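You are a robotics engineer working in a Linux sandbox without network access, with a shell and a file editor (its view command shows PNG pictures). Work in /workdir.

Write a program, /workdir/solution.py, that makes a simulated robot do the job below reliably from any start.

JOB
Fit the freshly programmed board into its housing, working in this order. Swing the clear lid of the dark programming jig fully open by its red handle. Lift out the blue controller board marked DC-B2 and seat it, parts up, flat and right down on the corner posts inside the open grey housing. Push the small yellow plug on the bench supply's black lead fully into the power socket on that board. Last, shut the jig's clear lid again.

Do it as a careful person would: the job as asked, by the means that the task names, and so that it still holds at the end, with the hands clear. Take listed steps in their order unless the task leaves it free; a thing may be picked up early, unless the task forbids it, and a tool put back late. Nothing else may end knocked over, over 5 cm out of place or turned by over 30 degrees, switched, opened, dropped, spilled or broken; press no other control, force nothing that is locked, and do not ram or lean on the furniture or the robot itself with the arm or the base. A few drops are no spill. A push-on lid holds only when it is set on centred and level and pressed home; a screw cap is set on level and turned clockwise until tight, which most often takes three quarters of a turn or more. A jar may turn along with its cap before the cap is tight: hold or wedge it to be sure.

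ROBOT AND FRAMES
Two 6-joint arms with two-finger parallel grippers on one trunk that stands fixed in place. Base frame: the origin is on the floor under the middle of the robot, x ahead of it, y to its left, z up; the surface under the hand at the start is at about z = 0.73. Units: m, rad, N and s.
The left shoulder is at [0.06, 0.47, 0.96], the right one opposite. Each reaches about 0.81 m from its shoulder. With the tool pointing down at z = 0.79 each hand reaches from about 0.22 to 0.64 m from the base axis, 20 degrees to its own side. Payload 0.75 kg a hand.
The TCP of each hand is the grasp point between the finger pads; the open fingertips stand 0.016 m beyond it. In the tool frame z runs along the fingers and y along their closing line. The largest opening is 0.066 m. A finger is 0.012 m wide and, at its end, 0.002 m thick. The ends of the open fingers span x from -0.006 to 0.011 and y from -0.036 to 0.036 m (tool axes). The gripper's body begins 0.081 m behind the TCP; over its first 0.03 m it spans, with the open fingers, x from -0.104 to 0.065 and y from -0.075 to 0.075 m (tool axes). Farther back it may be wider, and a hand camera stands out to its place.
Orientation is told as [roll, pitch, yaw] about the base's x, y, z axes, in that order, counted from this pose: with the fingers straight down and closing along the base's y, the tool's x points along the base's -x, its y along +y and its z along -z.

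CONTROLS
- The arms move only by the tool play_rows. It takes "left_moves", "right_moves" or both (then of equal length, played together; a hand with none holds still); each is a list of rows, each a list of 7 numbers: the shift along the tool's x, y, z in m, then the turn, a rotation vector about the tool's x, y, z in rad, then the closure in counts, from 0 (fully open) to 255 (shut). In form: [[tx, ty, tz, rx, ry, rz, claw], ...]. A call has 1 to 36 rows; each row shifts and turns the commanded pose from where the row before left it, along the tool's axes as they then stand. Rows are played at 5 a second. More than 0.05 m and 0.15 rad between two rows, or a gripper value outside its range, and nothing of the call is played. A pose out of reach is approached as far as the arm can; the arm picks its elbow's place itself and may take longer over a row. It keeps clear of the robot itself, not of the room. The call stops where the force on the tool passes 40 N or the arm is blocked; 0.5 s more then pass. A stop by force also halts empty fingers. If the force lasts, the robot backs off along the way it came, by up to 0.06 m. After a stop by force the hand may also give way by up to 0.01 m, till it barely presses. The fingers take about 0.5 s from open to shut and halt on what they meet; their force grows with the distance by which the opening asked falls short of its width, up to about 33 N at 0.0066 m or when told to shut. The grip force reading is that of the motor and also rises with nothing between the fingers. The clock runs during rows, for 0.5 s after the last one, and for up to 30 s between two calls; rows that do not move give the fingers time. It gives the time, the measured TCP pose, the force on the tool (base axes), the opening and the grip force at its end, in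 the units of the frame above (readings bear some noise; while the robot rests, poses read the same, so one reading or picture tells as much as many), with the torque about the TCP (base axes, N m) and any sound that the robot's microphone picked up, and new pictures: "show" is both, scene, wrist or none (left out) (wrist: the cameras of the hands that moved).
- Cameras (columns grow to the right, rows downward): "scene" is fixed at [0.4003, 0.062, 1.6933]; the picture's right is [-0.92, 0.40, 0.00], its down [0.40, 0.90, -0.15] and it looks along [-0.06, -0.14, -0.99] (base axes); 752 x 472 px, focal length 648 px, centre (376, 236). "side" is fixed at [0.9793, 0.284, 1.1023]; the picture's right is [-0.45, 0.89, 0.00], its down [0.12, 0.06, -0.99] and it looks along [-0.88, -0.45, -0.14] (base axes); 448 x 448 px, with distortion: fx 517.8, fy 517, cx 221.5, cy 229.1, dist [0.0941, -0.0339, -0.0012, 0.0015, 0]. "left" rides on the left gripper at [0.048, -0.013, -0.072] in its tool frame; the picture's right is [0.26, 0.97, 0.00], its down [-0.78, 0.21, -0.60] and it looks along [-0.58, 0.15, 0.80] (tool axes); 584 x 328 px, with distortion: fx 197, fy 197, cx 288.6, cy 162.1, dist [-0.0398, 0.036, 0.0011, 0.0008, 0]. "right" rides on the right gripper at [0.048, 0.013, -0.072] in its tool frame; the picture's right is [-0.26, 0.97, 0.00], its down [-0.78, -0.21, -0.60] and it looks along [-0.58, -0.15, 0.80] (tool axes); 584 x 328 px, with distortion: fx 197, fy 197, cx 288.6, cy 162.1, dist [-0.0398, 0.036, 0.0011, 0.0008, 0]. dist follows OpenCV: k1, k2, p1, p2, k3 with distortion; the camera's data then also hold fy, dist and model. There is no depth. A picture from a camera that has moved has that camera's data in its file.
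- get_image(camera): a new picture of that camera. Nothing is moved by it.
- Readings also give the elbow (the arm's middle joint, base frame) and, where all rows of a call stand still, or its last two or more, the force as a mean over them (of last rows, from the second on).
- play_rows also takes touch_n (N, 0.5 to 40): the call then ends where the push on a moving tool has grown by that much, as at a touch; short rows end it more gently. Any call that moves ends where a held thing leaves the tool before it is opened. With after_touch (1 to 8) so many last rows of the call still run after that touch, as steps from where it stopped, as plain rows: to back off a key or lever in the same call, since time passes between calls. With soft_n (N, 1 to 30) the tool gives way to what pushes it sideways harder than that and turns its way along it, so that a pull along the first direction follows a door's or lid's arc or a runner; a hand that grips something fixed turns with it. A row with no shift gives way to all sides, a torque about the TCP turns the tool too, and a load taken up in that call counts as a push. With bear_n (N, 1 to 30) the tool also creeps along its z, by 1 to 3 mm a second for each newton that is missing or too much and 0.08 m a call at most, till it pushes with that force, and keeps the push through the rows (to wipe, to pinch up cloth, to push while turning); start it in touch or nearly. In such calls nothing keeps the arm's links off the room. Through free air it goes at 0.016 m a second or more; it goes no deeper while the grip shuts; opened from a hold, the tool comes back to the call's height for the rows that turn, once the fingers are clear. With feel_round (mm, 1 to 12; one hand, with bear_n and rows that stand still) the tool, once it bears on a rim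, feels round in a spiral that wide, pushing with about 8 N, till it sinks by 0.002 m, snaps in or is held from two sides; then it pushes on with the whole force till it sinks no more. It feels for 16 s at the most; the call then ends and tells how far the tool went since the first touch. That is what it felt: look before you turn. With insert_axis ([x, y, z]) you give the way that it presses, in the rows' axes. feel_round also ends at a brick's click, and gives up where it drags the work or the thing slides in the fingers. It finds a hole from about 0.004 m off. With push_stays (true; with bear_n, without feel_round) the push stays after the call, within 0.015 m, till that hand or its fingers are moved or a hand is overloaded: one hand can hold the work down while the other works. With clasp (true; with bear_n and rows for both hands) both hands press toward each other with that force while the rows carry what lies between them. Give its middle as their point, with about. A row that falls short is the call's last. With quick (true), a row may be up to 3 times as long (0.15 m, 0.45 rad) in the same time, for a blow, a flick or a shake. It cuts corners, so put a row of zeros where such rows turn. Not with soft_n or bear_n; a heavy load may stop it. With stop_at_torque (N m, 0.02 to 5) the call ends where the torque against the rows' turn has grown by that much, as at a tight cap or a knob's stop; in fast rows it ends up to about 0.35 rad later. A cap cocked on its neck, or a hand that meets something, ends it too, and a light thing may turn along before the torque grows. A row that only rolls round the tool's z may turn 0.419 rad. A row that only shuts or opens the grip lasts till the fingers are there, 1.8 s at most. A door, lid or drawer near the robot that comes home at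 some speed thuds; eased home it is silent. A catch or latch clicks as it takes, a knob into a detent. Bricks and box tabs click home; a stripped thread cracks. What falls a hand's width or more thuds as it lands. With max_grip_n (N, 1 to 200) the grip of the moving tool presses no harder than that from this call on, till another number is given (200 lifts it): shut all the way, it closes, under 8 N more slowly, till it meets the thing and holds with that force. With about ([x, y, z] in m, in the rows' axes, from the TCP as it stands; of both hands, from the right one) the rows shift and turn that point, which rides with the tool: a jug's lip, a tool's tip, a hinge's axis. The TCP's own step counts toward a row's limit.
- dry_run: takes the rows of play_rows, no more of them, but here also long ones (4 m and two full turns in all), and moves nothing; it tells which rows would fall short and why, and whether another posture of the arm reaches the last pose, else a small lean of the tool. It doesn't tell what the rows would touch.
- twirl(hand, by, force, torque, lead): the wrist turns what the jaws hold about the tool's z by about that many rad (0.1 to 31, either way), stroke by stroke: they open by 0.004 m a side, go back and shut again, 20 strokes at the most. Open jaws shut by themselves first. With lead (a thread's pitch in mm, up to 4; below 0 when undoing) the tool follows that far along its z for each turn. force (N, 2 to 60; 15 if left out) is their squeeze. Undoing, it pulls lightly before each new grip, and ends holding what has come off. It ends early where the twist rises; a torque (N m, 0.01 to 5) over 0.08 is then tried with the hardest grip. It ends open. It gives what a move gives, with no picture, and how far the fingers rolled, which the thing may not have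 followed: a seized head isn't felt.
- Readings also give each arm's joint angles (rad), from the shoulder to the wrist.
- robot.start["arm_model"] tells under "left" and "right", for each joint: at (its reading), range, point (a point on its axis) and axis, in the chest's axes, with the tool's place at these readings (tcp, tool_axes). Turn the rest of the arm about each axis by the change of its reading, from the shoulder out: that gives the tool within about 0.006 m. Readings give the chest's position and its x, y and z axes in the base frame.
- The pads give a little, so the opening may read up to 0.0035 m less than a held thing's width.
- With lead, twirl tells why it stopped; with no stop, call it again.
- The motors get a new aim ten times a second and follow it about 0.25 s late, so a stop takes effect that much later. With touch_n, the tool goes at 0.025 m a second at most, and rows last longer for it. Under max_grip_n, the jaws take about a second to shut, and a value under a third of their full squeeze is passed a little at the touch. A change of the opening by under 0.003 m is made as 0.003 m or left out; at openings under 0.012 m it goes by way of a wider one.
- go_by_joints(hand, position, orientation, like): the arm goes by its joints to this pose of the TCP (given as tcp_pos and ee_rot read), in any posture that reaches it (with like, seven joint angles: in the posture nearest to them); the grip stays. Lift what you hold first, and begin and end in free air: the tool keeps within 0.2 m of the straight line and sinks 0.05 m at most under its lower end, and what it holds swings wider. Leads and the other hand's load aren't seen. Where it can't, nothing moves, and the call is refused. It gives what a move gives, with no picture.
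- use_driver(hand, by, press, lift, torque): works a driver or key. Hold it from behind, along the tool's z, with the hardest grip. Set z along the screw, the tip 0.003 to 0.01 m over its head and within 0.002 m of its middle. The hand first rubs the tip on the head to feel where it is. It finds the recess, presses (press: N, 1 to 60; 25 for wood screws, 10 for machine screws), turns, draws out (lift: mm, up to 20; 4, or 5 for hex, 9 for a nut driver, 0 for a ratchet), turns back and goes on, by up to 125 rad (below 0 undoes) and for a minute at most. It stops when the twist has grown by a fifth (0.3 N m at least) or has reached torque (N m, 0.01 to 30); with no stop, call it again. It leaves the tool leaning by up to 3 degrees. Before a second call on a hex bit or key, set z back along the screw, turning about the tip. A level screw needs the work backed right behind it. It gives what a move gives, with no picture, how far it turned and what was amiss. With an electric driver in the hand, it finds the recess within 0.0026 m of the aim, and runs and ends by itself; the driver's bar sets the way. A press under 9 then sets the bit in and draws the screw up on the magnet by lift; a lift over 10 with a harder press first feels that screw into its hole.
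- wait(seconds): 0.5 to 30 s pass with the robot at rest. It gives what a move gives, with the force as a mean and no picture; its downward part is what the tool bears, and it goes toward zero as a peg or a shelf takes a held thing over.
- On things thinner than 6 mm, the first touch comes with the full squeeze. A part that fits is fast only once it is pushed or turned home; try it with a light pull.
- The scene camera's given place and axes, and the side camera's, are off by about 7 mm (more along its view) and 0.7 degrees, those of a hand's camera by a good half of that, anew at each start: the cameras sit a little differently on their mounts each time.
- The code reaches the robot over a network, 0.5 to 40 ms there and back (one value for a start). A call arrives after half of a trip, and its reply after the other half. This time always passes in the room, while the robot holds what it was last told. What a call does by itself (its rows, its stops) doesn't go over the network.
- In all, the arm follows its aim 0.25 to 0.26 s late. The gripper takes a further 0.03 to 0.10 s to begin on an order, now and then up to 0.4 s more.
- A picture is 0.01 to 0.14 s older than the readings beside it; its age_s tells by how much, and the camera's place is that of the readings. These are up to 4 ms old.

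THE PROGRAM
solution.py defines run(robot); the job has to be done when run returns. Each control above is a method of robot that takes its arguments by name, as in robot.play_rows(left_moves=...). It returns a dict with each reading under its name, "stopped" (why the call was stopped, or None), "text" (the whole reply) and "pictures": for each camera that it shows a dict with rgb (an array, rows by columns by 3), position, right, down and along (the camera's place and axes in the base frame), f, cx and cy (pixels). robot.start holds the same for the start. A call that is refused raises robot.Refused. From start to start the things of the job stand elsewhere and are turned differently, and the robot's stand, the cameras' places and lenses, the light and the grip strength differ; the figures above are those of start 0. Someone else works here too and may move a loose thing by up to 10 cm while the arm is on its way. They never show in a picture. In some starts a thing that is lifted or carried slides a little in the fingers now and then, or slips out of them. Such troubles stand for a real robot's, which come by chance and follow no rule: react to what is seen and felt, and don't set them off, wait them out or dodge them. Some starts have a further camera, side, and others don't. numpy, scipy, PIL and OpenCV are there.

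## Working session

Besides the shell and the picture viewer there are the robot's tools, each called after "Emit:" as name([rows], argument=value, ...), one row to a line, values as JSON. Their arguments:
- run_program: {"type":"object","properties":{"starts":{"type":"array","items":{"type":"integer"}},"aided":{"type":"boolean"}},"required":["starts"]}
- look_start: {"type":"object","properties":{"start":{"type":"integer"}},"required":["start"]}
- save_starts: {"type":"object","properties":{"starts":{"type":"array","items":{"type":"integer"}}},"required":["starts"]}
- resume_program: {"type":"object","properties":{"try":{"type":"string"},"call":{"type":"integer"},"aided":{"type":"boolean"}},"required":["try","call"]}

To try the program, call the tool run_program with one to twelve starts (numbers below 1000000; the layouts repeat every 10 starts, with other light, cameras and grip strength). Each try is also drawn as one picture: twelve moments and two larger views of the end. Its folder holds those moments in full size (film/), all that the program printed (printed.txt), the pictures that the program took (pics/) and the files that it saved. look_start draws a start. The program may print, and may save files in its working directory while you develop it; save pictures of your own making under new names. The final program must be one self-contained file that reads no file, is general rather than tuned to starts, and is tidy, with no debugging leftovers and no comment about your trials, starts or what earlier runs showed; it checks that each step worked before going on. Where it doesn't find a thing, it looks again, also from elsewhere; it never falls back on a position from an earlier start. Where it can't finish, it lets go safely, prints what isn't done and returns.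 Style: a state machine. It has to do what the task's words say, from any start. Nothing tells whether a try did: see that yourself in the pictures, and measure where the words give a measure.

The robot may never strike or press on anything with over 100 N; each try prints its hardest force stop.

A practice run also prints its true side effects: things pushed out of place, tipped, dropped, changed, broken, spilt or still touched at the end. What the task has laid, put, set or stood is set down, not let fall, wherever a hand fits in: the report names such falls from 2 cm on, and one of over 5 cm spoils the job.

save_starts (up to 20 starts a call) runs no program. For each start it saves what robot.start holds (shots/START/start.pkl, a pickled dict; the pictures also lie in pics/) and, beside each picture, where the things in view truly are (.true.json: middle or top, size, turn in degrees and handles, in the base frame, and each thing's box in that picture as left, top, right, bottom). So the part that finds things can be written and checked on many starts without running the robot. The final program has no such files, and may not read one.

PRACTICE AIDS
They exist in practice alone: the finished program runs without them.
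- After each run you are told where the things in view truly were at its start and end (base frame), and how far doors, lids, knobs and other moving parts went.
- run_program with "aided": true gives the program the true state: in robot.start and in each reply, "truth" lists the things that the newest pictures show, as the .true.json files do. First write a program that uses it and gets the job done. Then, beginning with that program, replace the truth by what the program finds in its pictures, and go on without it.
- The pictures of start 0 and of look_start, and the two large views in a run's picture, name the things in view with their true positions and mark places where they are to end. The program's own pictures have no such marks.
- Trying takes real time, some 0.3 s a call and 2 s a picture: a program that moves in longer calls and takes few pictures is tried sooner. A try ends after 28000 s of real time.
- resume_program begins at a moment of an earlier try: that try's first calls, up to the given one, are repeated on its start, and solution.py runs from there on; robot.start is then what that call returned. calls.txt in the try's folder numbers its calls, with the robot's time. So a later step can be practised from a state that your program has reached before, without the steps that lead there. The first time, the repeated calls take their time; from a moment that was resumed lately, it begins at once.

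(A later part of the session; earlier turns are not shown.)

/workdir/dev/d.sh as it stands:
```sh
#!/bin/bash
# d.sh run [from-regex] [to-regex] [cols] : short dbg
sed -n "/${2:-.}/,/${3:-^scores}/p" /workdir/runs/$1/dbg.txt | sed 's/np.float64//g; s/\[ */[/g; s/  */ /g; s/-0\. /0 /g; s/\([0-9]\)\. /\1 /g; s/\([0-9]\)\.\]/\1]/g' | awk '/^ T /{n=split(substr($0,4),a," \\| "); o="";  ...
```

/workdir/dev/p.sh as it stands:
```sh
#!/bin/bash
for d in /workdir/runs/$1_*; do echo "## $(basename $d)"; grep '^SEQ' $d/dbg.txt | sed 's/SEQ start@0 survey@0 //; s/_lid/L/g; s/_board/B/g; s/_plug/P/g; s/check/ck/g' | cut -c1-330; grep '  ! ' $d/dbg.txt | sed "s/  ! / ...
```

Emit:
run_program(starts=[501,502,503,504,506,509], aided=true)

```text
start 501: the program ran to its end; ended at 312 s after 153 calls; force stops 0; side effects: none; picture: runs/046_start501/film.png
truly, at the start (base frame, m): programming jig lid middle [0.522, 0.072, 0.843], turned to -0.0 degrees (shut 0.0, open 95.0); controller board middle [0.52, 0.074, 0.823], turned -135.0 degrees; controller housing top [0.41, -0.085, 0.741], turned -135.0 degrees; supply lead plug middle [0.443, -0.199, 0.748], turned 125.0 degrees; programming jig power button middle [0.403, 0.074, 0.758], slid to -0.0 (shut 0.0, open 0.002); firmware dial middle [0.431, 0.114, 0.76], turned to 0.0 degrees (shut 0.0, open 90.0); controller housing middle [0.41, -0.085, 0.746], turned -135.0 degrees; housing cover middle [0.156, -0.226, 0.734], turned -135.0 degrees; programming jig middle [0.527, 0.067, 0.788], turned -135.0 degrees; memory chip middle [0.4, -0.279, 0.734], turned -138.0 degrees; memory chip middle [0.368, -0.31, 0.734], turned -135.0 degrees
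truly, at the end (base frame, m): programming jig lid middle [0.522, 0.074, 0.843], turned to -0.0 degrees (shut 0.0, open 95.0); controller board middle [0.411, -0.084, 0.747], turned -136.0 degrees; controller housing top [0.41, -0.085, 0.741], turned -135.0 degrees; supply lead plug middle [0.434, -0.064, 0.772], turned 68.0 degrees; memory chip middle [0.337, -0.342, 0.734], turned -132.0 degrees; memory chip middle [0.368, -0.31, 0.734], turned -135.0 degrees; lithium cell middle [0.254, -0.428, 0.739], turned -133.0 degrees; lithium cell middle [0.219, -0.393, 0.739], turned -131.0 degrees; lithium cell middle [0.286, -0.46, 0.739], turned -135.0 degrees; memory chip middle [0.4, -0.279, 0.734], turned -138.0 degrees; chip erase key middle [0.483, -0.443, 0.762], slid to -0.0 (shut 0.0, open 0.002); charger start key middle [0.393, -0.533, 0.76], slid to -0.0 (shut 0.0, open 0.002); terminal screwdriver middle [0.444, -0.345, 0.738], turned -140.0 degrees; chip write key middle [0.508, -0.418, 0.762], slid to -0.0 (shut 0.0, open 0.002); charger storage key middle [0.358, -0.568, 0.76], slid to -0.0 (shut 0.0, open 0.002); chip socket lever middle [0.546, -0.512, 0.814], turned to 85.0 degrees (shut 0.0, open 85.0)
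truly, parts that move: programming jig lid turns from 0 (shut) to 95 (open) degrees: -0 at the start, -0 to 95 on the way, -0 at the end; programming jig power button slides from 0 (shut) to 2 (open) mm: -0 at the start, -0 to -0 on the way, -0 at the end; firmware dial turns from 0 (shut) to 90 (open) degrees: 0 at the start, 0 to 0 on the way, 0 at the end; chip erase key slides from 0 (shut) to 2 (open) mm: -0 at the start, -0 to -0 on the way, -0 at the end; charger start key slides from 0 (shut) to 2 (open) mm: -0 at the start, -0 to -0 on the way, -0 at the end; chip write key slides from 0 (shut) to 2 (open) mm: -0 at the start, -0 to -0 on the way, -0 at the end; charger storage key slides from 0 (shut) to 2 (open) mm: -0 at the start, -0 to -0 on the way, -0 at the end; chip socket lever turns from 0 (shut) to 85 (open) degrees: 85 at the start, 85 to 85 on the way, 85 at the end

start 502: the program ran to its end; ended at 381 s after 190 calls; force stops 0; side effects: none; picture: runs/046_start502/film.png
truly, at the start (base frame, m): programming jig lid middle [0.522, 0.072, 0.843], turned to -0.0 degrees (shut 0.0, open 95.0); controller board middle [0.52, 0.074, 0.823], turned -135.0 degrees; controller housing top [0.41, -0.085, 0.741], turned -135.0 degrees; supply lead plug middle [0.542, -0.17, 0.748], turned -1.0 degrees; controller housing middle [0.41, -0.085, 0.746], turned -135.0 degrees; programming jig power button middle [0.403, 0.074, 0.758], slid to -0.0 (shut 0.0, open 0.002); housing cover middle [0.156, -0.226, 0.734], turned -135.0 degrees; firmware dial middle [0.431, 0.114, 0.76], turned to 0.0 degrees (shut 0.0, open 90.0); memory chip middle [0.4, -0.279, 0.734], turned -138.0 degrees; memory chip middle [0.368, -0.31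, 0.734], turned -135.0 degrees; programming jig middle [0.527, 0.067, 0.788], turned -135.0 degrees; memory chip middle [0.337, -0.342, 0.734], turned -132.0 degrees
truly, at the end (base frame, m): programming jig lid middle [0.522, 0.074, 0.843], turned to -0.0 degrees (shut 0.0, open 95.0); controller board middle [0.414, -0.081, 0.747], turned -134.0 degrees; controller housing top [0.414, -0.082, 0.741], turned -135.0 degrees; supply lead plug middle [0.436, -0.061, 0.772], turned -53.0 degrees; memory chip middle [0.337, -0.342, 0.734], turned -132.0 degrees; memory chip middle [0.368, -0.31, 0.734], turned -135.0 degrees; lithium cell middle [0.254, -0.428, 0.739], turned -133.0 degrees; lithium cell middle [0.218, -0.393, 0.739], turned -131.0 degrees; lithium cell middle [0.286, -0.46, 0.739], turned -135.0 degrees; memory chip middle [0.4, -0.279, 0.734], turned -138.0 degrees; chip erase key middle [0.483, -0.443, 0.762], slid to -0.0 (shut 0.0, open 0.002); charger start key middle [0.393, -0.533, 0.76], slid to -0.0 (shut 0.0, open 0.002); terminal screwdriver middle [0.444, -0.346, 0.738], turned -140.0 degrees; chip write key middle [0.508, -0.418, 0.762], slid to -0.0 (shut 0.0, open 0.002); charger storage key middle [0.358, -0.569, 0.76], slid to -0.0 (shut 0.0, open 0.002); housing cover middle [0.156, -0.226, 0.734], turned -135.0 degrees
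truly, parts that move: programming jig lid turns from 0 (shut) to 95 (open) degrees: -0 at the start, -0 to 95 on the way, -0 at the end; programming jig power button slides from 0 (shut) to 2 (open) mm: -0 at the start, -0 to -0 on the way, -0 at the end; firmware dial turns from 0 (shut) to 90 (open) degrees: 0 at the start, 0 to 0 on the way, 0 at the end; chip erase key slides from 0 (shut) to 2 (open) mm: -0 at the start, -0 to -0 on the way, -0 at the end; charger start key slides from 0 (shut) to 2 (open) mm: -0 at the start, -0 to -0 on the way, -0 at the end; chip write key slides from 0 (shut) to 2 (open) mm: -0 at the start, -0 to -0 on the way, -0 at the end; charger storage key slides from 0 (shut) to 2 (open) mm: -0 at the start, -0 to -0 on the way, -0 at the end; chip socket lever turns from 0 (shut) to 85 (open) degrees: 85 at the start, 85 to 85 on the way, 85 at the end

start 503: the program ran to its end; ended at 466 s after 239 calls; force stops 0; side effects: none; picture: runs/046_start503/film.png
truly, at the start (base frame, m): programming jig lid middle [0.452, 0.001, 0.843], turned to -0.0 degrees (shut 0.0, open 95.0); controller board middle [0.449, 0.004, 0.823], turned -135.0 degrees; controller housing top [0.339, -0.156, 0.741], turned -135.0 degrees; supply lead plug middle [0.44, -0.271, 0.748], turned -122.0 degrees; firmware dial middle [0.36, 0.043, 0.76], turned to 0.0 degrees (shut 0.0, open 90.0); programming jig power button middle [0.332, 0.003, 0.758], slid to -0.0 (shut 0.0, open 0.002); controller housing middle [0.339, -0.156, 0.746], turned -135.0 degrees; jig test key middle [0.415, 0.086, 0.75], slid to -0.0 (shut 0.0, open 0.002); programming jig middle [0.456, -0.004, 0.788], turned -135.0 degrees; jig program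 key middle [0.442, 0.113, 0.75], slid to -0.0 (shut 0.0, open 0.002); programming jig plug middle [0.523, -0.198, 0.751], turned -135.0 degrees; programming jig cord middle [0.501, -0.129, 0.746]; memory chip middle [0.33, -0.349, 0.734], turned -138.0 degrees; memory chip middle [0.298, -0.381, 0.734], turned -135.0 degrees; terminal screwdriver middle [0.373, -0.416, 0.738], turned -140.0 degrees; memory chip middle [0.266, -0.413, 0.734], turned -132.0 degrees
truly, at the end (base frame, m): programming jig lid middle [0.452, 0.001, 0.843], turned to -0.0 degrees (shut 0.0, open 95.0); controller board middle [0.341, -0.154, 0.747], turned -136.0 degrees; controller housing top [0.34, -0.156, 0.741], turned -136.0 degrees; supply lead plug middle [0.364, -0.134, 0.772], turned 170.0 degrees; memory chip middle [0.298, -0.381, 0.734], turned -135.0 degrees; memory chip middle [0.33, -0.349, 0.734], turned -138.0 degrees; memory chip middle [0.266, -0.413, 0.734], turned -132.0 degrees; terminal screwdriver middle [0.373, -0.416, 0.738], turned -140.0 degrees; chip write key middle [0.438, -0.489, 0.762], slid to -0.0 (shut 0.0, open 0.002); chip erase key middle [0.412, -0.514, 0.762], slid to -0.0 (shut 0.0, open 0.002); chip socket lever middle [0.475, -0.583, 0.814], turned to 85.0 degrees (shut 0.0, open 85.0); lithium cell middle [0.183, -0.499, 0.739], turned -133.0 degrees; lithium cell middle [0.148, -0.464, 0.739], turned -131.0 degrees; lithium cell middle [0.215, -0.531, 0.739], turned -135.0 degrees; chip socket jaw middle [0.467, -0.552, 0.77], slid to 0.0034 (shut 0.0, open 0.003); charger start key middle [0.322, -0.604, 0.76], slid to -0.0 (shut 0.0, open 0.002)
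truly, parts that move: programming jig lid turns from 0 (shut) to 95 (open) degrees: -0 at the start, -0 to 95 on the way, -0 at the end; firmware dial turns from 0 (shut) to 90 (open) degrees: 0 at the start, 0 to 0 on the way, 0 at the end; programming jig power button slides from 0 (shut) to 2 (open) mm: -0 at the start, -0 to -0 on the way, -0 at the end; jig test key slides from 0 (shut) to 2 (open) mm: -0 at the start, -0 to -0 on the way, -0 at the end; jig program key slides from 0 (shut) to 2 (open) mm: -0 at the start, -0 to -0 on the way, -0 at the end; chip write key slides from 0 (shut) to 2 (open) mm: -0 at the start, -0 to -0 on the way, -0 at the end; chip erase key slides from 0 (shut) to 2 (open) mm: -0 at the start, -0 to -0 on the way, -0 at the end; chip socket lever turns from 0 (shut) to 85 (open) degrees: 85 at the start, 85 to 85 on the way, 85 at the end

start 504: the program ran to its end; ended at 410 s after 204 calls; force stops 0; side effects: none; picture: runs/046_start504/film.png
truly, at the start (base frame, m): programming jig lid middle [0.487, 0.036, 0.843], turned to -0.0 degrees (shut 0.0, open 95.0); controller board middle [0.484, 0.039, 0.823], turned -135.0 degrees; controller housing top [0.375, -0.12, 0.741], turned -135.0 degrees; supply lead plug middle [0.433, -0.291, 0.748], turned -3.0 degrees; programming jig power button middle [0.367, 0.038, 0.758], slid to -0.0 (shut 0.0, open 0.002); firmware dial middle [0.396, 0.078, 0.76], turned to 0.0 degrees (shut 0.0, open 90.0); jig spring pins middle [0.484, 0.039, 0.813], slid to 0.0012 (shut 0.0, open 0.001); controller housing middle [0.375, -0.12, 0.746], turned -135.0 degrees; jig test key middle [0.45, 0.121, 0.75], slid to -0.0 (shut 0.0, open 0.002); programming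 jig middle [0.491, 0.032, 0.788], turned -135.0 degrees; jig program key middle [0.477, 0.148, 0.75], slid to -0.0 (shut 0.0, open 0.002); housing cover middle [0.12, -0.262, 0.734], turned -135.0 degrees; memory chip middle [0.365, -0.314, 0.734], turned -138.0 degrees; memory chip middle [0.333, -0.346, 0.734], turned -135.0 degrees; memory chip middle [0.301, -0.378, 0.734], turned -132.0 degrees; programming jig cord middle [0.537, -0.094, 0.746]
truly, at the end (base frame, m): programming jig lid middle [0.487, 0.037, 0.843], turned to -0.0 degrees (shut 0.0, open 95.0); controller board middle [0.376, -0.118, 0.747], turned -135.0 degrees; controller housing top [0.375, -0.119, 0.741], turned -135.0 degrees; supply lead plug middle [0.399, -0.098, 0.772], turned -49.0 degrees; memory chip middle [0.333, -0.346, 0.734], turned -135.0 degrees; memory chip middle [0.301, -0.378, 0.734], turned -132.0 degrees; memory chip middle [0.365, -0.314, 0.734], turned -138.0 degrees; terminal screwdriver middle [0.409, -0.381, 0.738], turned -140.0 degrees; lithium cell middle [0.218, -0.464, 0.739], turned -133.0 degrees; lithium cell middle [0.183, -0.428, 0.739], turned -131.0 degrees; chip erase key middle [0.448, -0.479, 0.762], slid to -0.0 (shut 0.0, open 0.002); chip write key middle [0.473, -0.453, 0.762], slid to -0.0 (shut 0.0, open 0.002); lithium cell middle [0.25, -0.496, 0.739], turned -135.0 degrees; charger start key middle [0.358, -0.569, 0.76], slid to -0.0 (shut 0.0, open 0.002); chip socket lever middle [0.51, -0.547, 0.814], turned to 85.0 degrees (shut 0.0, open 85.0); housing cover middle [0.12, -0.262, 0.734], turned -135.0 degrees
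truly, parts that move: programming jig lid turns from 0 (shut) to 95 (open) degrees: -0 at the start, -0 to 95 on the way, -0 at the end; programming jig power button slides from 0 (shut) to 2 (open) mm: -0 at the start, -0 to -0 on the way, -0 at the end; firmware dial turns from 0 (shut) to 90 (open) degrees: 0 at the start, 0 to 0 on the way, 0 at the end; jig spring pins slides from 0 (shut) to 1 (open) mm: 1.2 at the start, 0 to 1.2 on the way, -0 at the end; jig test key slides from 0 (shut) to 2 (open) mm: -0 at the start, -0 to -0 on the way, -0 at the end; jig program key slides from 0 (shut) to 2 (open) mm: -0 at the start, -0 to -0 on the way, -0 at the end; chip erase key slides from 0 (shut) to 2 (open) mm: -0 at the start, -0 to -0 on the way, -0 at the end; chip write key slides from 0 (shut) to 2 (open) mm: -0 at the start, -0 to -0 on the way, -0 at the end

start 506: the program ran to its end; ended at 409 s after 210 calls; force stops 3, the hardest at 40 N; side effects: none; picture: runs/046_start506/film.png
truly, at the start (base frame, m): programming jig lid middle [0.558, 0.036, 0.843], turned to -0.0 degrees (shut 0.0, open 95.0); controller board middle [0.555, 0.039, 0.823], turned -135.0 degrees; controller housing top [0.445, -0.12, 0.741], turned -135.0 degrees; supply lead plug middle [0.558, -0.238, 0.748], turned -11.0 degrees; controller housing middle [0.445, -0.12, 0.746], turned -135.0 degrees; housing cover middle [0.191, -0.262, 0.734], turned -135.0 degrees; programming jig power button middle [0.438, 0.038, 0.758], slid to -0.0 (shut 0.0, open 0.002); firmware dial middle [0.466, 0.078, 0.76], turned to 0.0 degrees (shut 0.0, open 90.0); memory chip middle [0.436, -0.314, 0.734], turned -138.0 degrees; memory chip middle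 [0.404, -0.346, 0.734], turned -135.0 degrees; memory chip middle [0.372, -0.378, 0.734], turned -132.0 degrees; jig test key middle [0.521, 0.121, 0.75], slid to -0.0 (shut 0.0, open 0.002); programming jig middle [0.562, 0.032, 0.788], turned -135.0 degrees; lithium cell middle [0.254, -0.428, 0.739], turned -131.0 degrees
truly, at the end (base frame, m): programming jig lid middle [0.558, 0.038, 0.843], turned to -0.0 degrees (shut 0.0, open 95.0); controller board middle [0.45, -0.119, 0.747], turned -136.0 degrees; controller housing top [0.448, -0.12, 0.741], turned -136.0 degrees; supply lead plug middle [0.473, -0.1, 0.772], turned -51.0 degrees; memory chip middle [0.372, -0.378, 0.734], turned -132.0 degrees; lithium cell middle [0.254, -0.428, 0.739], turned -131.0 degrees; memory chip middle [0.404, -0.346, 0.734], turned -135.0 degrees; lithium cell middle [0.289, -0.464, 0.739], turned -133.0 degrees; housing cover middle [0.191, -0.262, 0.734], turned -135.0 degrees; memory chip middle [0.436, -0.314, 0.734], turned -138.0 degrees; lithium cell middle [0.321, -0.496, 0.739], turned -135.0 degrees; terminal screwdriver middle [0.48, -0.381, 0.738], turned -140.0 degrees; chip erase key middle [0.518, -0.479, 0.762], slid to -0.0 (shut 0.0, open 0.002); key fob middle [0.173, -0.538, 0.733], turned -120.0 degrees; charger start key middle [0.429, -0.569, 0.76], slid to -0.0 (shut 0.0, open 0.002); chip write key middle [0.544, -0.453, 0.762], slid to -0.0 (shut 0.0, open 0.002)
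truly, parts that move: programming jig lid turns from 0 (shut) to 95 (open) degrees: -0 at the start, -0 to 95 on the way, -0 at the end; programming jig power button slides from 0 (shut) to 2 (open) mm: -0 at the start, -0 to -0 on the way, -0 at the end; firmware dial turns from 0 (shut) to 90 (open) degrees: 0 at the start, 0 to 0 on the way, 0 at the end; jig test key slides from 0 (shut) to 2 (open) mm: -0 at the start, -0 to -0 on the way, -0 at the end; chip erase key slides from 0 (shut) to 2 (open) mm: -0 at the start, -0 to -0 on the way, -0 at the end; charger start key slides from 0 (shut) to 2 (open) mm: -0 at the start, -0 to -0 on the way, -0 at the end; chip write key slides from 0 (shut) to 2 (open) mm: -0 at the start, -0 to -0 on the way, -0 at the end; jig program key slides from 0 (shut) to 2 (open) mm: -0 at the start, -0 to -0 on the way, -0 at the end

start 509: the program ran to its end; ended at 357 s after 174 calls; force stops 0; side effects: none; picture: runs/046_start509/film.png
truly, at the start (base frame, m): programming jig lid middle [0.522, 0.072, 0.843], turned to -0.0 degrees (shut 0.0, open 95.0); controller board middle [0.52, 0.074, 0.823], turned -135.0 degrees; controller housing top [0.41, -0.085, 0.741], turned -135.0 degrees; supply lead plug middle [0.412, -0.236, 0.748], turned -61.0 degrees; firmware dial middle [0.431, 0.114, 0.76], turned to 0.0 degrees (shut 0.0, open 90.0); programming jig power button middle [0.403, 0.074, 0.758], slid to -0.0 (shut 0.0, open 0.002); controller housing middle [0.41, -0.085, 0.746], turned -135.0 degrees; jig test key middle [0.485, 0.157, 0.75], slid to -0.0 (shut 0.0, open 0.002); memory chip middle [0.4, -0.279, 0.734], turned -138.0 degrees; memory chip middle [0.368, -0.31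, 0.734], turned -135.0 degrees; housing cover middle [0.156, -0.226, 0.734], turned -135.0 degrees; jig program key middle [0.512, 0.183, 0.75], slid to -0.0 (shut 0.0, open 0.002); programming jig middle [0.527, 0.067, 0.788], turned -135.0 degrees; memory chip middle [0.337, -0.342, 0.734], turned -132.0 degrees; terminal screwdriver middle [0.444, -0.346, 0.738], turned -140.0 degrees; programming jig plug middle [0.594, -0.127, 0.751], turned -135.0 degrees
truly, at the end (base frame, m): programming jig lid middle [0.522, 0.073, 0.843], turned to -0.0 degrees (shut 0.0, open 95.0); controller board middle [0.412, -0.08, 0.747], turned -134.0 degrees; controller housing top [0.413, -0.08, 0.741], turned -135.0 degrees; supply lead plug middle [0.434, -0.06, 0.772], turned -69.0 degrees; memory chip middle [0.337, -0.342, 0.734], turned -132.0 degrees; lithium cell middle [0.254, -0.428, 0.739], turned -133.0 degrees; lithium cell middle [0.218, -0.393, 0.739], turned -131.0 degrees; lithium cell middle [0.286, -0.46, 0.739], turned -135.0 degrees; memory chip middle [0.368, -0.31, 0.734], turned -135.0 degrees; memory chip middle [0.4, -0.279, 0.734], turned -138.0 degrees; charger start key middle [0.393, -0.533, 0.76], slid to -0.0 (shut 0.0, open 0.002); chip erase key middle [0.483, -0.443, 0.762], slid to -0.0 (shut 0.0, open 0.002); chip write key middle [0.508, -0.418, 0.762], slid to -0.0 (shut 0.0, open 0.002); terminal screwdriver middle [0.444, -0.346, 0.738], turned -140.0 degrees; charger storage key middle [0.358, -0.569, 0.76], slid to -0.0 (shut 0.0, open 0.002); chip socket lever middle [0.546, -0.512, 0.814], turned to 85.0 degrees (shut 0.0, open 85.0)
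truly, parts that move: programming jig lid turns from 0 (shut) to 95 (open) degrees: -0 at the start, -0 to 95 on the way, -0 at the end; firmware dial turns from 0 (shut) to 90 (open) degrees: 0 at the start, 0 to 0 on the way, 0 at the end; programming jig power button slides from 0 (shut) to 2 (open) mm: -0 at the start, -0 to -0 on the way, -0 at the end; jig test key slides from 0 (shut) to 2 (open) mm: -0 at the start, -0 to -0 on the way, -0 at the end; jig program key slides from 0 (shut) to 2 (open) mm: -0 at the start, -0 to -0 on the way, -0 at the end; chip erase key slides from 0 (shut) to 2 (open) mm: -0 at the start, -0 to -0 on the way, -0 at the end; charger start key slides from 0 (shut) to 2 (open) mm: -0 at the start, -0 to -0 on the way, -0 at the end; chip write key slides from 0 (shut) to 2 (open) mm: -0 at the start, -0 to -0 on the way, -0 at the end
```

```bash
cd /workdir && dev/p.sh 046
```

```text
## 046_start501
openL@4 ck_open@40 takeB@46 seatB@60 ckB@77 findP@82 studyP@84 takeP@90 aimP@103 feel_socket@115 pushP@115 ckP@121 shutL@126 ck_shut@149 finish@152
117 'snap';145 'click';

END board [-1.4 0. 1. ] t 0 plug [ 0.4 0.4 25. ] t 0 done 4 548s
## 046_start502
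openL@4 ck_open@41 takeB@47 seatB@63 ckB@86 findP@91 studyP@93 takeP@99 aimP@110 feel_socket@123 pushP@123 aimP@132 feel_socket@141 aimP@142 feel_socket@151 pushP@151 ckP@157 shutL@162 ck_shut@186 finish@189
153 'snap';182 'click';

END board [-0.7 -0.7 1. ] t 0 plug [-0.3 0.1 25. ] t 0 done 4 708s
## 046_start503
openL@4 ck_open@40 takeB@46 seatB@60 findB@63 takeB@67 seatB@80 ckB@108 takeB@113 seatB@126 ckB@146 findP@151 studyP@153 takeP@159 aimP@170 feel_socket@181 pushP@181 aimP@190 feel_socket@201 pushP@201 ckP@208 shutL@213 ck_shut@235 finish@238
60 (left hand): the held thing left the tool;204 'snap';231 'click';

END board [-2.1 -0.7 1. ] t 0 plug [ 0.4 0.4 25. ] t 0 done 4 825s
## 046_start504
openL@4 ck_open@39 takeB@45 seatB@61 putB_back@81 findB@89 takeB@93 seatB@108 ckB@131 findP@136 studyP@138 takeP@144 aimP@156 feel_socket@165 pushP@165 ckP@172 shutL@177 ck_shut@200 finish@203
168 'snap';197 'click';

END board [-1.4 0. 1. ] t 0 plug [ 0.4 -0.1 25. ] t 0 done 4 699s
## 046_start506
openL@4 ck_open@44 takeB@50 seatB@68 seatB@86 seatB@103 seatB@117 ckB@134 findP@139 studyP@143 takeP@150 aimP@161 feel_socket@172 pushP@172 ckP@177 shutL@182 ck_shut@206 finish@209
140 (left hand): 40 N ;141 (left hand): 40 N ;142 (left hand): 40 N ;173 'snap';203 'click';

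END board [-2.1 0.7 1. ] t 0 plug [-0.3 -0.3 25. ] t 0 done 4 723s
## 046_start509
openL@4 ck_open@41 takeB@47 seatB@61 ckB@86 findP@91 studyP@93 takeP@99 aimP@112 feel_socket@122 aimP@123 feel_socket@134 pushP@134 ckP@141 shutL@146 ck_shut@170 finish@173
137 'snap';167 'click';

END board [ 0.7 -0.7 1. ] t 0 plug [-0.3 0.1 25. ] t 0 done 4 646s
```

```bash
cd /workdir && dev/d.sh 046_start506 '== take_board' '== study_plug' 170
```

```text
== take_board 50 lid 95
 choice ['left', -90, 39, 0] 4.59 2.7s
51 l at [560.1 73.6 905.3] miss [2.1 1.4 3 ] 0.5 w66.1 
 T | brd 556,41,824 y-136 t0 | hou 445,-120,746 y-135 t0 | jig 563,34,788 y-136 t0 | lid 95.0 | plg 558,-238,748 y-11 t0
 agree l [559.6 34.6 730 ] y44.2 t0.0 twist [-4.7 1.2 4.9] shift [1.1 -8.6 1.3]
53 l grip (0.025,) w25.1 0.1
54 l at [577.4 56.7 867.7] miss [1.1 1.1 5.8] 0.5 w25.1 
55 l at [579 58.5 872.2] miss [-0.5 -0.7 1.3] 0.2 w25.1 
57 l at [572.3 52.4 849.6] miss [2 0.6 -1.3] 0.3 w25.1 
58 l at [574.9 51.4 850.9] miss [-0.6 1.6 -2.6] 0.2 w25.1 
59 l at [573.4 53.5 847.2] miss [0.9 -0.5 1.1] 0.3 w25.1 
61 l at [572.9 51.9 837.6] miss [0.1 0.7 -2.7] 0.4 w25.1 
62 l at [573.2 52.4 834.6] miss [-0.2 0.2 0.3] 0.2 w25.1 
64 l at [571.5 51.7 833.9] miss [0.6 0 1.2] 0.2 w25.1 
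65 l at [572.4 51.8 835.6] miss [-0.3 -0.1 -0.5] 0.3 w25.1 
67 l grip (0,) w12.9 32.5
68 l at [572 52.2 862.5] miss [0.7 -0.5 4 ] 0.5 w12.9 
== seat_board 68 lid 95
 T | brd 555,42,851 y-136 t0
70 l at [572.3 52.4 863.3] miss [-0.3 -0.2 -0.8] 0.1 w12.9 
71 l at [415.9 -101.2 863.7] miss [-1.8 0.2 -1.9] 0.5 w12.9 
72 l at [416 -101.5 834.6] miss [-1.9 0.5 -1.4] 0.6 w12.9 
 T | brd 395,-116,822 y-135 t3
 agree l [448.6 -124.9 730 ] y44.8 t0.0 twist [-4.9 3.6 4.7] shift [2.6 -4.9 4.1]
74 l at [445.5 -100.4 808.2] miss [0.1 -0.2 0.1] 0.2 w12.9 
 T | brd 424,-119,792 y-135 t1
 agree l [448.6 -124.9 730 ] y44.8 t0.0 twist [-4.7 3.7 5.1] shift [3 -4.7 4.3]
76 l at [467.3 -100.9 790.6] miss [0.4 0 0.6] 0.3 w12.9 
 T | brd 446,-119,775 y-136 t1
 agree l [448.6 -124.9 730 ] y44.8 t0.0 twist [-4.9 3.5 5 ] shift [2.9 -4.2 5.3]
78 l at [467.8 -101.3 774.6] miss [0.2 0.4 -0.5] 0.2 w12.9 
 T | brd 446,-119,758 y-136 t1
 agree l [448.6 -124.9 730 ] y44.8 t0.0 twist [-4.3 3.3 5.6] shift [1.7 -3.9 5.7]
80 l at [468.1 -101 770 ] miss [-0.1 0.2 1 ] 0.1 w12.9 
81 l at [469.4 -100.1 770.4] miss [-1.4 -0.7 0.6] 0.5 w12.9 
82 l at [467.9 -100.3 770.2] miss [0.1 -0.5 0.8] 0.3 w12.9 
83 l at [468.1 -101.7 772.5] miss [-0.1 0.9 -1.5] 0.1 w12.9 
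 T | brd 448,-120,756 y-136 t1
 agree l [448.6 -124.9 730 ] y44.8 t0.0 twist [-4.5 3.1 5 ] shift [1.5 -3.5 6.4]
85 l at [467.7 -101 770.8] miss [0.3 0.2 0.2] 0.1 w12.9 
86 l at [469.1 -103.2 769.5] miss [-1.1 2.4 -8.5] 1.1 F[0 0 -0.5] read [-12 18.3 11.3] w12.9 s0.578
== seat_board 86 lid 95
 T | brd 449,-122,752 y-136 t2
88 l at [469.6 -104.1 810 ] miss [-0.5 0.9 3 ] 0.4 w12.9 
89 l at [415.2 -99.9 811.4] miss [-0.4 -0.8 1.4] 0.2 w12.9 
90 l at [414.5 -99.8 832.5] miss [0.3 -0.9 0.3] 0.2 w12.9 
 T | brd 394,-119,815 y-137 t2 | hou 446,-120,746 y-135 t0
 agree l [448.6 -124.9 730 ] y44.8 t0.0 twist [-4.8 3.9 4.9] shift [3.5 -4.6 4.9]
92 l at [445.3 -101.3 809 ] miss [0.9 0.6 -0.8] 0.1 w12.9 
 T | brd 423,-119,792 y-136 t1
 agree l [448.6 -124.9 730 ] y44.8 t0.0 twist [-4.9 3.5 5.1] shift [3 -4.6 4.2]
94 l at [467.5 -101.9 791.9] miss [0.2 1.1 -0.7] 0.1 w12.9 
 T | brd 445,-120,776 y-136 t1
 agree l [448.6 -124.9 730 ] y44.8 t0.0 twist [-4.9 3.4 5 ] shift [2.7 -4.1 5.1]
96 l at [468.3 -100.1 774.1] miss [-0.4 -0.8 0.1] 0.2 w12.9 
 T | brd 446,-118,758 y-136 t1
 agree l [448.6 -124.9 730 ] y44.8 t0.0 twist [-4.8 3.6 4.8] shift [3 -3.8 4.5]
98 l at [468.2 -99.8 770 ] miss [-0.5 -1 1.2] 0.4 w12.9 
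99 l at [467.7 -101.5 771.2] miss [0 0.7 0 ] 0.3 w12.9 
 T | brd 446,-120,755 y-135 t1
 agree l [448.6 -124.9 730 ] y44.8 t0.0 twist [-4.7 3.5 4.5] shift [1.9 -3.8 5.6]
101 l at [467.1 -101.1 770.6] miss [0.8 0.1 0.3] 0.1 w12.9 
102 l at [468.2 -101.1 771.3] miss [-0.3 0.1 -0.4] 0.2 w12.9 
103 l at [469.8 -101.8 769.7] miss [-1.9 0.8 -8.8] 0.6 F[0 0 -0.5] read [-12.4 18.5 12 ] w12.9 s0.578
== seat_board 103 lid 95
 T | brd 449,-121,752 y-135 t0
105 l at [470 -101.4 811.5] miss [-0.2 -0.4 1.8] 0.5 w12.9 
106 l at [400.6 -99.1 812.2] miss [-0.8 -1.4 0.6] 0.3 w12.9 
107 l at [399.4 -99.9 833.9] miss [0.4 -0.6 -1.1] 0.3 w12.9 
 T | brd 379,-119,817 y-136 t1
 agree l [448.6 -124.9 730 ] y44.8 t0.0 twist [-3.7 3.2 6.1] shift [2.9 -7.9 2.3]
109 l at [440.4 -100.8 808.4] miss [-0.6 0.5 -0.2] 0.3 w12.9 
 T | brd 419,-116,796 y-136 t2
 agree l [448.6 -124.9 730 ] y44.8 t0.0 twist [-4.3 3.7 5.6] shift [4.7 -4.7 4.2]
111 l at [467.2 -100.8 790.8] miss [0.4 0.1 0.4] 0.2 w12.9 
 T | brd 444,-119,776 y-136 t1
 agree l [448.6 -124.9 730 ] y44.8 t0.0 twist [-4.6 3.2 5.5] shift [2.7 -4.1 6 ]
113 l at [467.7 -101.2 774.2] miss [0.2 0.4 -0.1] 0.1 w12.9 
 T | brd 446,-119,758 y-136 t1
 agree l [448.6 -124.9 730 ] y44.8 t0.0 twist [-4.2 3.1 6 ] shift [1.6 -3.8 6.6]
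115 l at [467.6 -100.8 770.5] miss [0.5 0.2 0.5] 0.3 w12.9 
 T | brd 447,-119,754 y-137 t1
117 l at [468.8 -102.8 770.4] miss [-0.6 2.2 -9.5] 0.5 F[0 0 -0.5] read [-12.7 19.3 11.5] w12.9 s0.576
== seat_board 117 lid 95
 T | brd 449,-121,753 y-137 t1
119 l at [468.6 -102.1 809.9] miss [0.2 -0.7 3.2] 0.4 w12.9 
120 l at [385.4 -98.9 813.3] miss [-0.5 -1.4 -0.3] 0.4 w12.9 
121 l at [385 -99.1 833 ] miss [-0.1 -1.2 0 ] 0.2 w12.9 
 T | brd 364,-119,815 y-136 t2
 agree l [448.6 -124.9 730 ] y44.8 t0.0 twist [-4.6 3.8 5.3] shift [3.4 -4.9 4.4]
123 l at [433 -100.4 808 ] miss [0.9 0.2 0.2] 0.3 w12.9 
 T | brd 411,-119,792 y-136 t1
 agree l [448.6 -124.9 730 ] y44.8 t0.0 twist [-4.3 3.8 5.7] shift [4.8 -5.3 3.7]
125 l at [467.3 -101.4 791 ] miss [0.5 1 0.2] 0.1 w12.9 
 T | brd 444,-119,777 y-136 t1
 agree l [448.6 -124.9 730 ] y44.8 t0.0 twist [-4.7 3.4 5.3] shift [3.1 -3.8 6 ]
127 l at [468.6 -100.4 774.5] miss [-0.5 -0.1 -0.4] 0.1 w12.9 
 T | brd 447,-119,758 y-136 t1
 agree l [448.6 -124.9 730 ] y44.8 t0.0 twist [-4.6 2.9 4.9] shift [1.8 -3.9 6.4]
129 l at [468.2 -100.8 771.4] miss [0 0.3 -0.4] 0.2 w12.9 
 T | brd 448,-120,755 y-135 t2
131 l at [468.3 -101.4 765.1] miss [0.1 1 -4.1] 0.6 F[0 0 -0.5] read [-6.5 9.8 8.6] w12.9 s0.576
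133 l grip (0.025,) w25.1 0.0
134 l at [443.8 -74.6 823.9] miss [-0.5 -0.1 0.3] 0.3 w25.1 
== check_board 134 lid 95
135 l at [426.9 -102.8 884.2] miss [-1.6 1.6 -50 ] 4.6 w25.1 
 T | brd 448,-121,747 y-135 t0 | hou 446,-121,746 y-135 t0
 agree l [448.6 -124.9 730 ] y44.8 t0.0 twist [-4.4 3 4.7] shift [-3.1 -5.7 3.8]
138 l at [419.5 -117 936.5] miss [-2.1 3.8 -102.3] 8.0 w65.7 
 sits [1.7 -2.5 0.2] zmax 0.8 xymax 3.0 1
== find_plug 139 lid 95
 ! 140 play_rows stopped in row 4 (left hand): the force on the tool passed its limit at 40 N (the readings are from after the stop); the commanded pose is now the measur
140 l at [408.8 -91 954.2] miss [-98.8 451 115.8] 26.9 w65.7 
 ! 141 play_rows stopped in row 4 (left hand): the force on the tool passed its limit at 40 N (the readings are from after the stop); the commanded pose is now the measur
141 l at [393 -58.8 913.5] miss [-83 418.8 156.5] 14.8 w65.7 
 ! 142 play_rows stopped in row 1 (left hand): the force on the tool passed its limit at 40 N (the readings are from after the stop); the commanded pose is now the measur
142 l at [390.2 -52.8 890.6] miss [-80.2 412.8 179.4] 12.5 w65.7 
== study_plug 143 lid 95
```

```bash
cd /workdir && dev/d.sh 046_start504 '== take_board' '== find_plug' 170; grep '^scores' runs/046_start504/dbg.txt runs/046_start506/dbg.txt
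```

```text
== take_board 45 lid 95
 choice ['left', -90, 33, 0] 0.52 0.3s
46 l at [480.3 70.2 904.8] miss [2.3 2.6 4.8] 0.9 w65.8 
 T | brd 484,40,824 y-135 t0 | hou 375,-120,746 y-135 t0 | jig 491,32,788 y-135 t0 | lid 95.0 | plg 433,-291,748 y-3 t0
48 l grip (0.025,) w25.4 0.0
49 l at [494 38 873.1] miss [3.1 1 6.3] 0.8 w25.4 
50 l at [498.1 38.3 882.2] miss [-1 0.7 -2.8] 0.6 w25.4 
52 l at [499.5 43.9 858.2] miss [0.2 -0.2 -1.2] 0.4 w25.4 
54 l at [497.8 44.9 843.9] miss [0.6 0.6 -0.3] 0.2 w25.4 
56 l at [496.5 47.2 842.6] miss [1.3 -0.8 1 ] 0.4 w25.4 
57 l at [498 45 844.1] miss [-0.2 1.4 -0.5] 0.3 w25.4 
58 l at [497 46.2 843.8] miss [0.8 0.2 -0.2] 0.2 w25.4 
60 l grip (0,) w12.9 33.3
61 l at [497.7 47.8 871.9] miss [-0.7 -1.4 2.2] 0.2 w12.9 
== seat_board 61 lid 95
 T | brd 485,41,852 y-135 t0
63 l at [497.8 47.7 872.7] miss [-0.1 0.1 -0.8] 0.1 w12.9 
64 l at [338.5 -101.4 874 ] miss [-1.9 -0.7 -1.2] 0.6 w12.9 
65 l at [336.7 -102.8 832.4] miss [-0.1 0.7 0 ] 0.3 w12.9 
 T | brd 328,-107,813 y-133 t4
 agree l [370.9 -125.4 730 ] y45.1 t0.0 twist [-5.7 -0.2 -2.8] shift [-9.9 11.4 8.7]
67 l at [369.2 -101.4 806.3] miss [-0.7 -0.2 1.1] 0.3 w12.9 
 T | brd 366,-132,776 y-131 t8
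 agree l [370.9 -125.4 730 ] y45.1 t0.0 twist [-5.5 0.9 -2.2] shift [-2.3 2.2 4.6]
69 l at [389.7 -100.6 786.7] miss [0.4 -1.1 3.6] 0.2 w12.9 
70 l at [390.4 -102.5 792 ] miss [-0.3 0.8 -1.7] 0.1 w12.9 
 T | brd 380,-124,765 y-132 t7
 agree l [370.9 -125.4 730 ] y45.1 t0.0 twist [-6 0.8 -2.4] shift [0.1 0.4 1.5]
72 l at [391.2 -103.9 780 ] miss [-1.1 1.9 -6.7] 0.9 w12.9 
73 l at [390.6 -103.5 776.9] miss [-0.5 1.5 -3.6] 0.7 w13.0 
74 l at [390.8 -103.8 776.7] miss [-0.7 1.8 -3.4] 0.6 w13.0 
75 l at [390.5 -103.2 776.5] miss [-0.4 1.2 -3.2] 0.3 w13.0 
 T | brd 378,-123,755 y-132 t2
77 l at [390.7 -105.1 775 ] miss [-1.1 2.3 -4.5] 0.5 w13.4 
78 l at [390.7 -102.9 774.9] miss [-1.1 0.1 -4.4] 0.5 w13.3 
79 l at [390.1 -103.7 772 ] miss [-0.5 0.9 -1.5] 0.5 w13.4 
80 l at [389.4 -103.3 769.1] miss [0.2 0.5 1.4] 0.2 w13.7 
 T | brd 376,-121,749 y-133 t5
== put_board_back 81 lid 95
82 l at [388.6 -100.3 859.3] miss [0.8 -3 14.9] 1.4 w13.0 
83 l at [493.7 47.4 866.1] miss [2.9 -1.2 8.1] 0.9 w13.0 
84 l at [495.9 46.6 853.8] miss [0.7 -0.4 2.4] 0.7 w13.0 
85 l at [496.2 46.6 856.1] miss [0.4 -0.4 0.1] 0.5 w13.0 
86 l at [498.7 45.5 849.8] miss [-2.1 0.7 -7.6] 0.6 F[0 0 -0.5] read [-0.3 1.6 11.5] w13.3 s0.515
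88 l grip (0.026,) w26.3 0.1
89 l at [476.9 66.3 914.1] miss [-1.1 -0.4 -1 ] 0.2 w26.3 
== find_board 89 lid 95
90 l at [309.8 362.3 1074.8] miss [0.2 -2.3 -4.8] 1.6 w26.3 
 T | brd 485,25,828 y-135 t4
== take_board 93 lid 95
 choice ['left', -90, 33, 0] 0.52 0.3s
94 l at [481.6 61.1 903.3] miss [1.1 -0.3 6.3] 0.9 w66.0 
96 l grip (0.025,) w25.6 0.1
97 l at [498.1 34.9 881.6] miss [2.8 1.2 1.7] 0.7 w25.6 
98 l at [500.2 35.7 883.5] miss [0.7 0.4 -0.2] 0.3 w25.6 
100 l at [504.8 43.6 859.6] miss [0.7 0.6 0.7] 0.3 w25.6 
102 l at [505.6 47 847.8] miss [-0.3 0.9 -1 ] 0.3 w25.6 
103 l at [505.1 47.6 847.4] miss [0.2 0.3 -0.6] 0.3 w25.6 
105 l at [505.4 48.7 847.5] miss [-0.2 0.4 0.3] 0.3 w25.6 
107 l grip (0,) w12.9 33.1
108 l at [504.5 50.4 874.1] miss [0.9 -1.5 3.7] 0.4 w12.9 
== seat_board 108 lid 95
 T | brd 485,26,854 y-135 t4
110 l at [504.8 50.1 874.8] miss [-0.3 0.3 -0.7] 0.1 w12.9 
111 l at [340.4 -102.1 878.9] miss [-2.8 -0.8 0.1] 0.5 w12.9 
112 l at [338.6 -103.7 832.9] miss [-1 0.8 -0.8] 0.4 w12.9 
 T | brd 326,-122,810 y-131 t8
 agree l [370.9 -125.4 730 ] y45.1 t0.0 twist [-0.4 0 0.5] shift [-0.8 0.7 0.8]
114 l at [369.1 -102.5 807.6] miss [0.2 -0.1 -0.3] 0.1 w12.9 
 T | brd 354,-122,787 y-135 t2
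 agree l [370.9 -125.4 730 ] y45.1 t0.0 twist [1.7 0.1 1.1] shift [0.9 -2.7 -4.4]
116 l at [389.8 -102.2 789.4] miss [1.1 -0.3 0.9] 0.3 w12.9 
 T | brd 372,-119,774 y-135 t1
 agree l [370.9 -125.4 730 ] y45.1 t0.0 twist [2.4 0.1 1.3] shift [-0.3 -3.6 -4.5]
118 l at [390.3 -102.2 772.5] miss [0.7 -0.6 0.7] 0.2 w12.9 
119 l at [390.4 -103.1 773.4] miss [0.6 0.3 -0.2] 0.2 w12.9 
 T | brd 374,-120,758 y-136 t1
 agree l [370.9 -125.4 730 ] y45.1 t0.0 twist [2 0.4 0.8] shift [-0.2 -3.2 -4.8]
121 l at [392 -102.7 770.4] miss [-1.1 0.1 -0.2] 0.3 w12.9 
122 l at [392.1 -103.2 770.7] miss [-1.2 0.6 -0.5] 0.4 w12.9 
123 l at [391 -103.6 771.3] miss [-0.1 1 -1.1] 0.3 w12.9 
124 l at [390.9 -103.2 771.6] miss [0 0.6 -1.4] 0.2 w12.9 
 T | brd 375,-120,756 y-135 t0
 agree l [370.9 -125.4 730 ] y45.1 t0.0 twist [1.7 0.3 1.2] shift [0.6 -3 -4.8]
126 l at [390.3 -102.2 769.1] miss [0.5 -0.5 1 ] 0.2 w12.9 
127 l at [390.9 -102.9 770.7] miss [-0.1 0.2 -0.6] 0.2 w12.9 
128 l at [390.8 -102.1 762.4] miss [0 -0.6 -2.3] 0.3 F[0 0 -0.5] read [-5.6 12.8 8.4] w12.9 s0.549
130 l grip (0.025,) w25.0 0.0
131 l at [370.8 -82.6 826.1] miss [-1 1.5 -0.1] 0.3 w25.0 
== check_board 131 lid 95
132 l at [349.4 -100.9 833.9] miss [-2.3 -1.2 0.2] 0.3 w25.0 
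 T | brd 375,-119,747 y-135 t0 | hou 374,-120,746 y-135 t0
 agree l [370.9 -125.4 730 ] y45.1 t0.0 twist [2.1 -0.2 1.2] shift [0.6 -2.3 -3.9]
135 l at [340.4 -113.4 827.3] miss [-0.9 -0.9 6.9] 0.5 w65.7 
 agree l [370.9 -125.4 730 ] y45.1 t0.0 twist [2.2 -0.4 1.6] shift [1.4 -1.6 -3 ]
 sits [1 -0.7 0.3] zmax 0.5 xymax 1.0 2
== find_plug 136 lid 95
runs/046_start504/dbg.txt:scores 0:0.95/0.95/0.95 0:0.90/0.90/0.90 3:0.85 4:0.83 6:0.66 9:0.55 15:0.96 17:0.94 19:0.93 44:0.89 45:0.83 47:0.53/0.94 51:0.88 53:0.85 55:0.84 59:0.81 62:0.91 66:0.85/0.88 68:0.89/0.76 71:0.90/0.84 76:0.83/0.40 81:0.41 92:0.84 93:0.84 95:0.34/0.93 99:0.89 101:0.90 104:0.90 106:0.91 109:0.90 113:0.88/0.89 115:0.85/0.95 117:0.88/0.95 120:0.83/0.83 125:0.84/0.83 134:0.92/0.89 136:0.85/0.92 140:0.85 142:0.98 144:0.91 147:0.89 149:0.90 151:0.90 154:0.90 158:0.77/0.91 160:0.77/0.87 163:0.80/0.90 175:0.82/0.82/0.98 177:0.83/0.82/0.97 179:0.89 182:0.92 184:0.78 186:0.62 203:0.70
runs/046_start506/dbg.txt:scores 0:0.97/0.97/0.97 0:0.92/0.92/0.92 3:0.86 4:0.88 6:0.73 9:0.58 17:0.96 19:0.90 21:0.88 49:0.90 50:0.88 52:0.86/0.91 56:0.82 60:0.80 63:0.81 66:0.81 69:0.88 73:0.88/0.91 75:0.84/0.91 77:0.84/0.95 79:0.84/0.78 84:0.82/0.69 87:0.81 91:0.86/0.90 93:0.86/0.91 95:0.84/0.94 97:0.82/0.76 100:0.82/0.65 104:0.81 108:0.85/0.82 110:0.83/0.89 112:0.83/0.94 114:0.83/0.73 116:0.83/0.58 118:0.82 122:0.86/0.75 124:0.86/0.84 126:0.83/0.92 128:0.85/0.71 130:0.82/0.59 137:0.91/0.89 139:0.27 146:0.83 148:0.97 150:0.99 153:0.88 155:0.90 157:0.90 159:0.91 163:0.76/0.90 165:0.72/0.91 167:0.76/0.92 180:0.82/0.84/0.98 182:0.86/0.81/0.97 184:0.90 187:0.53 189:0.91 191:0.89 209:0.74
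```

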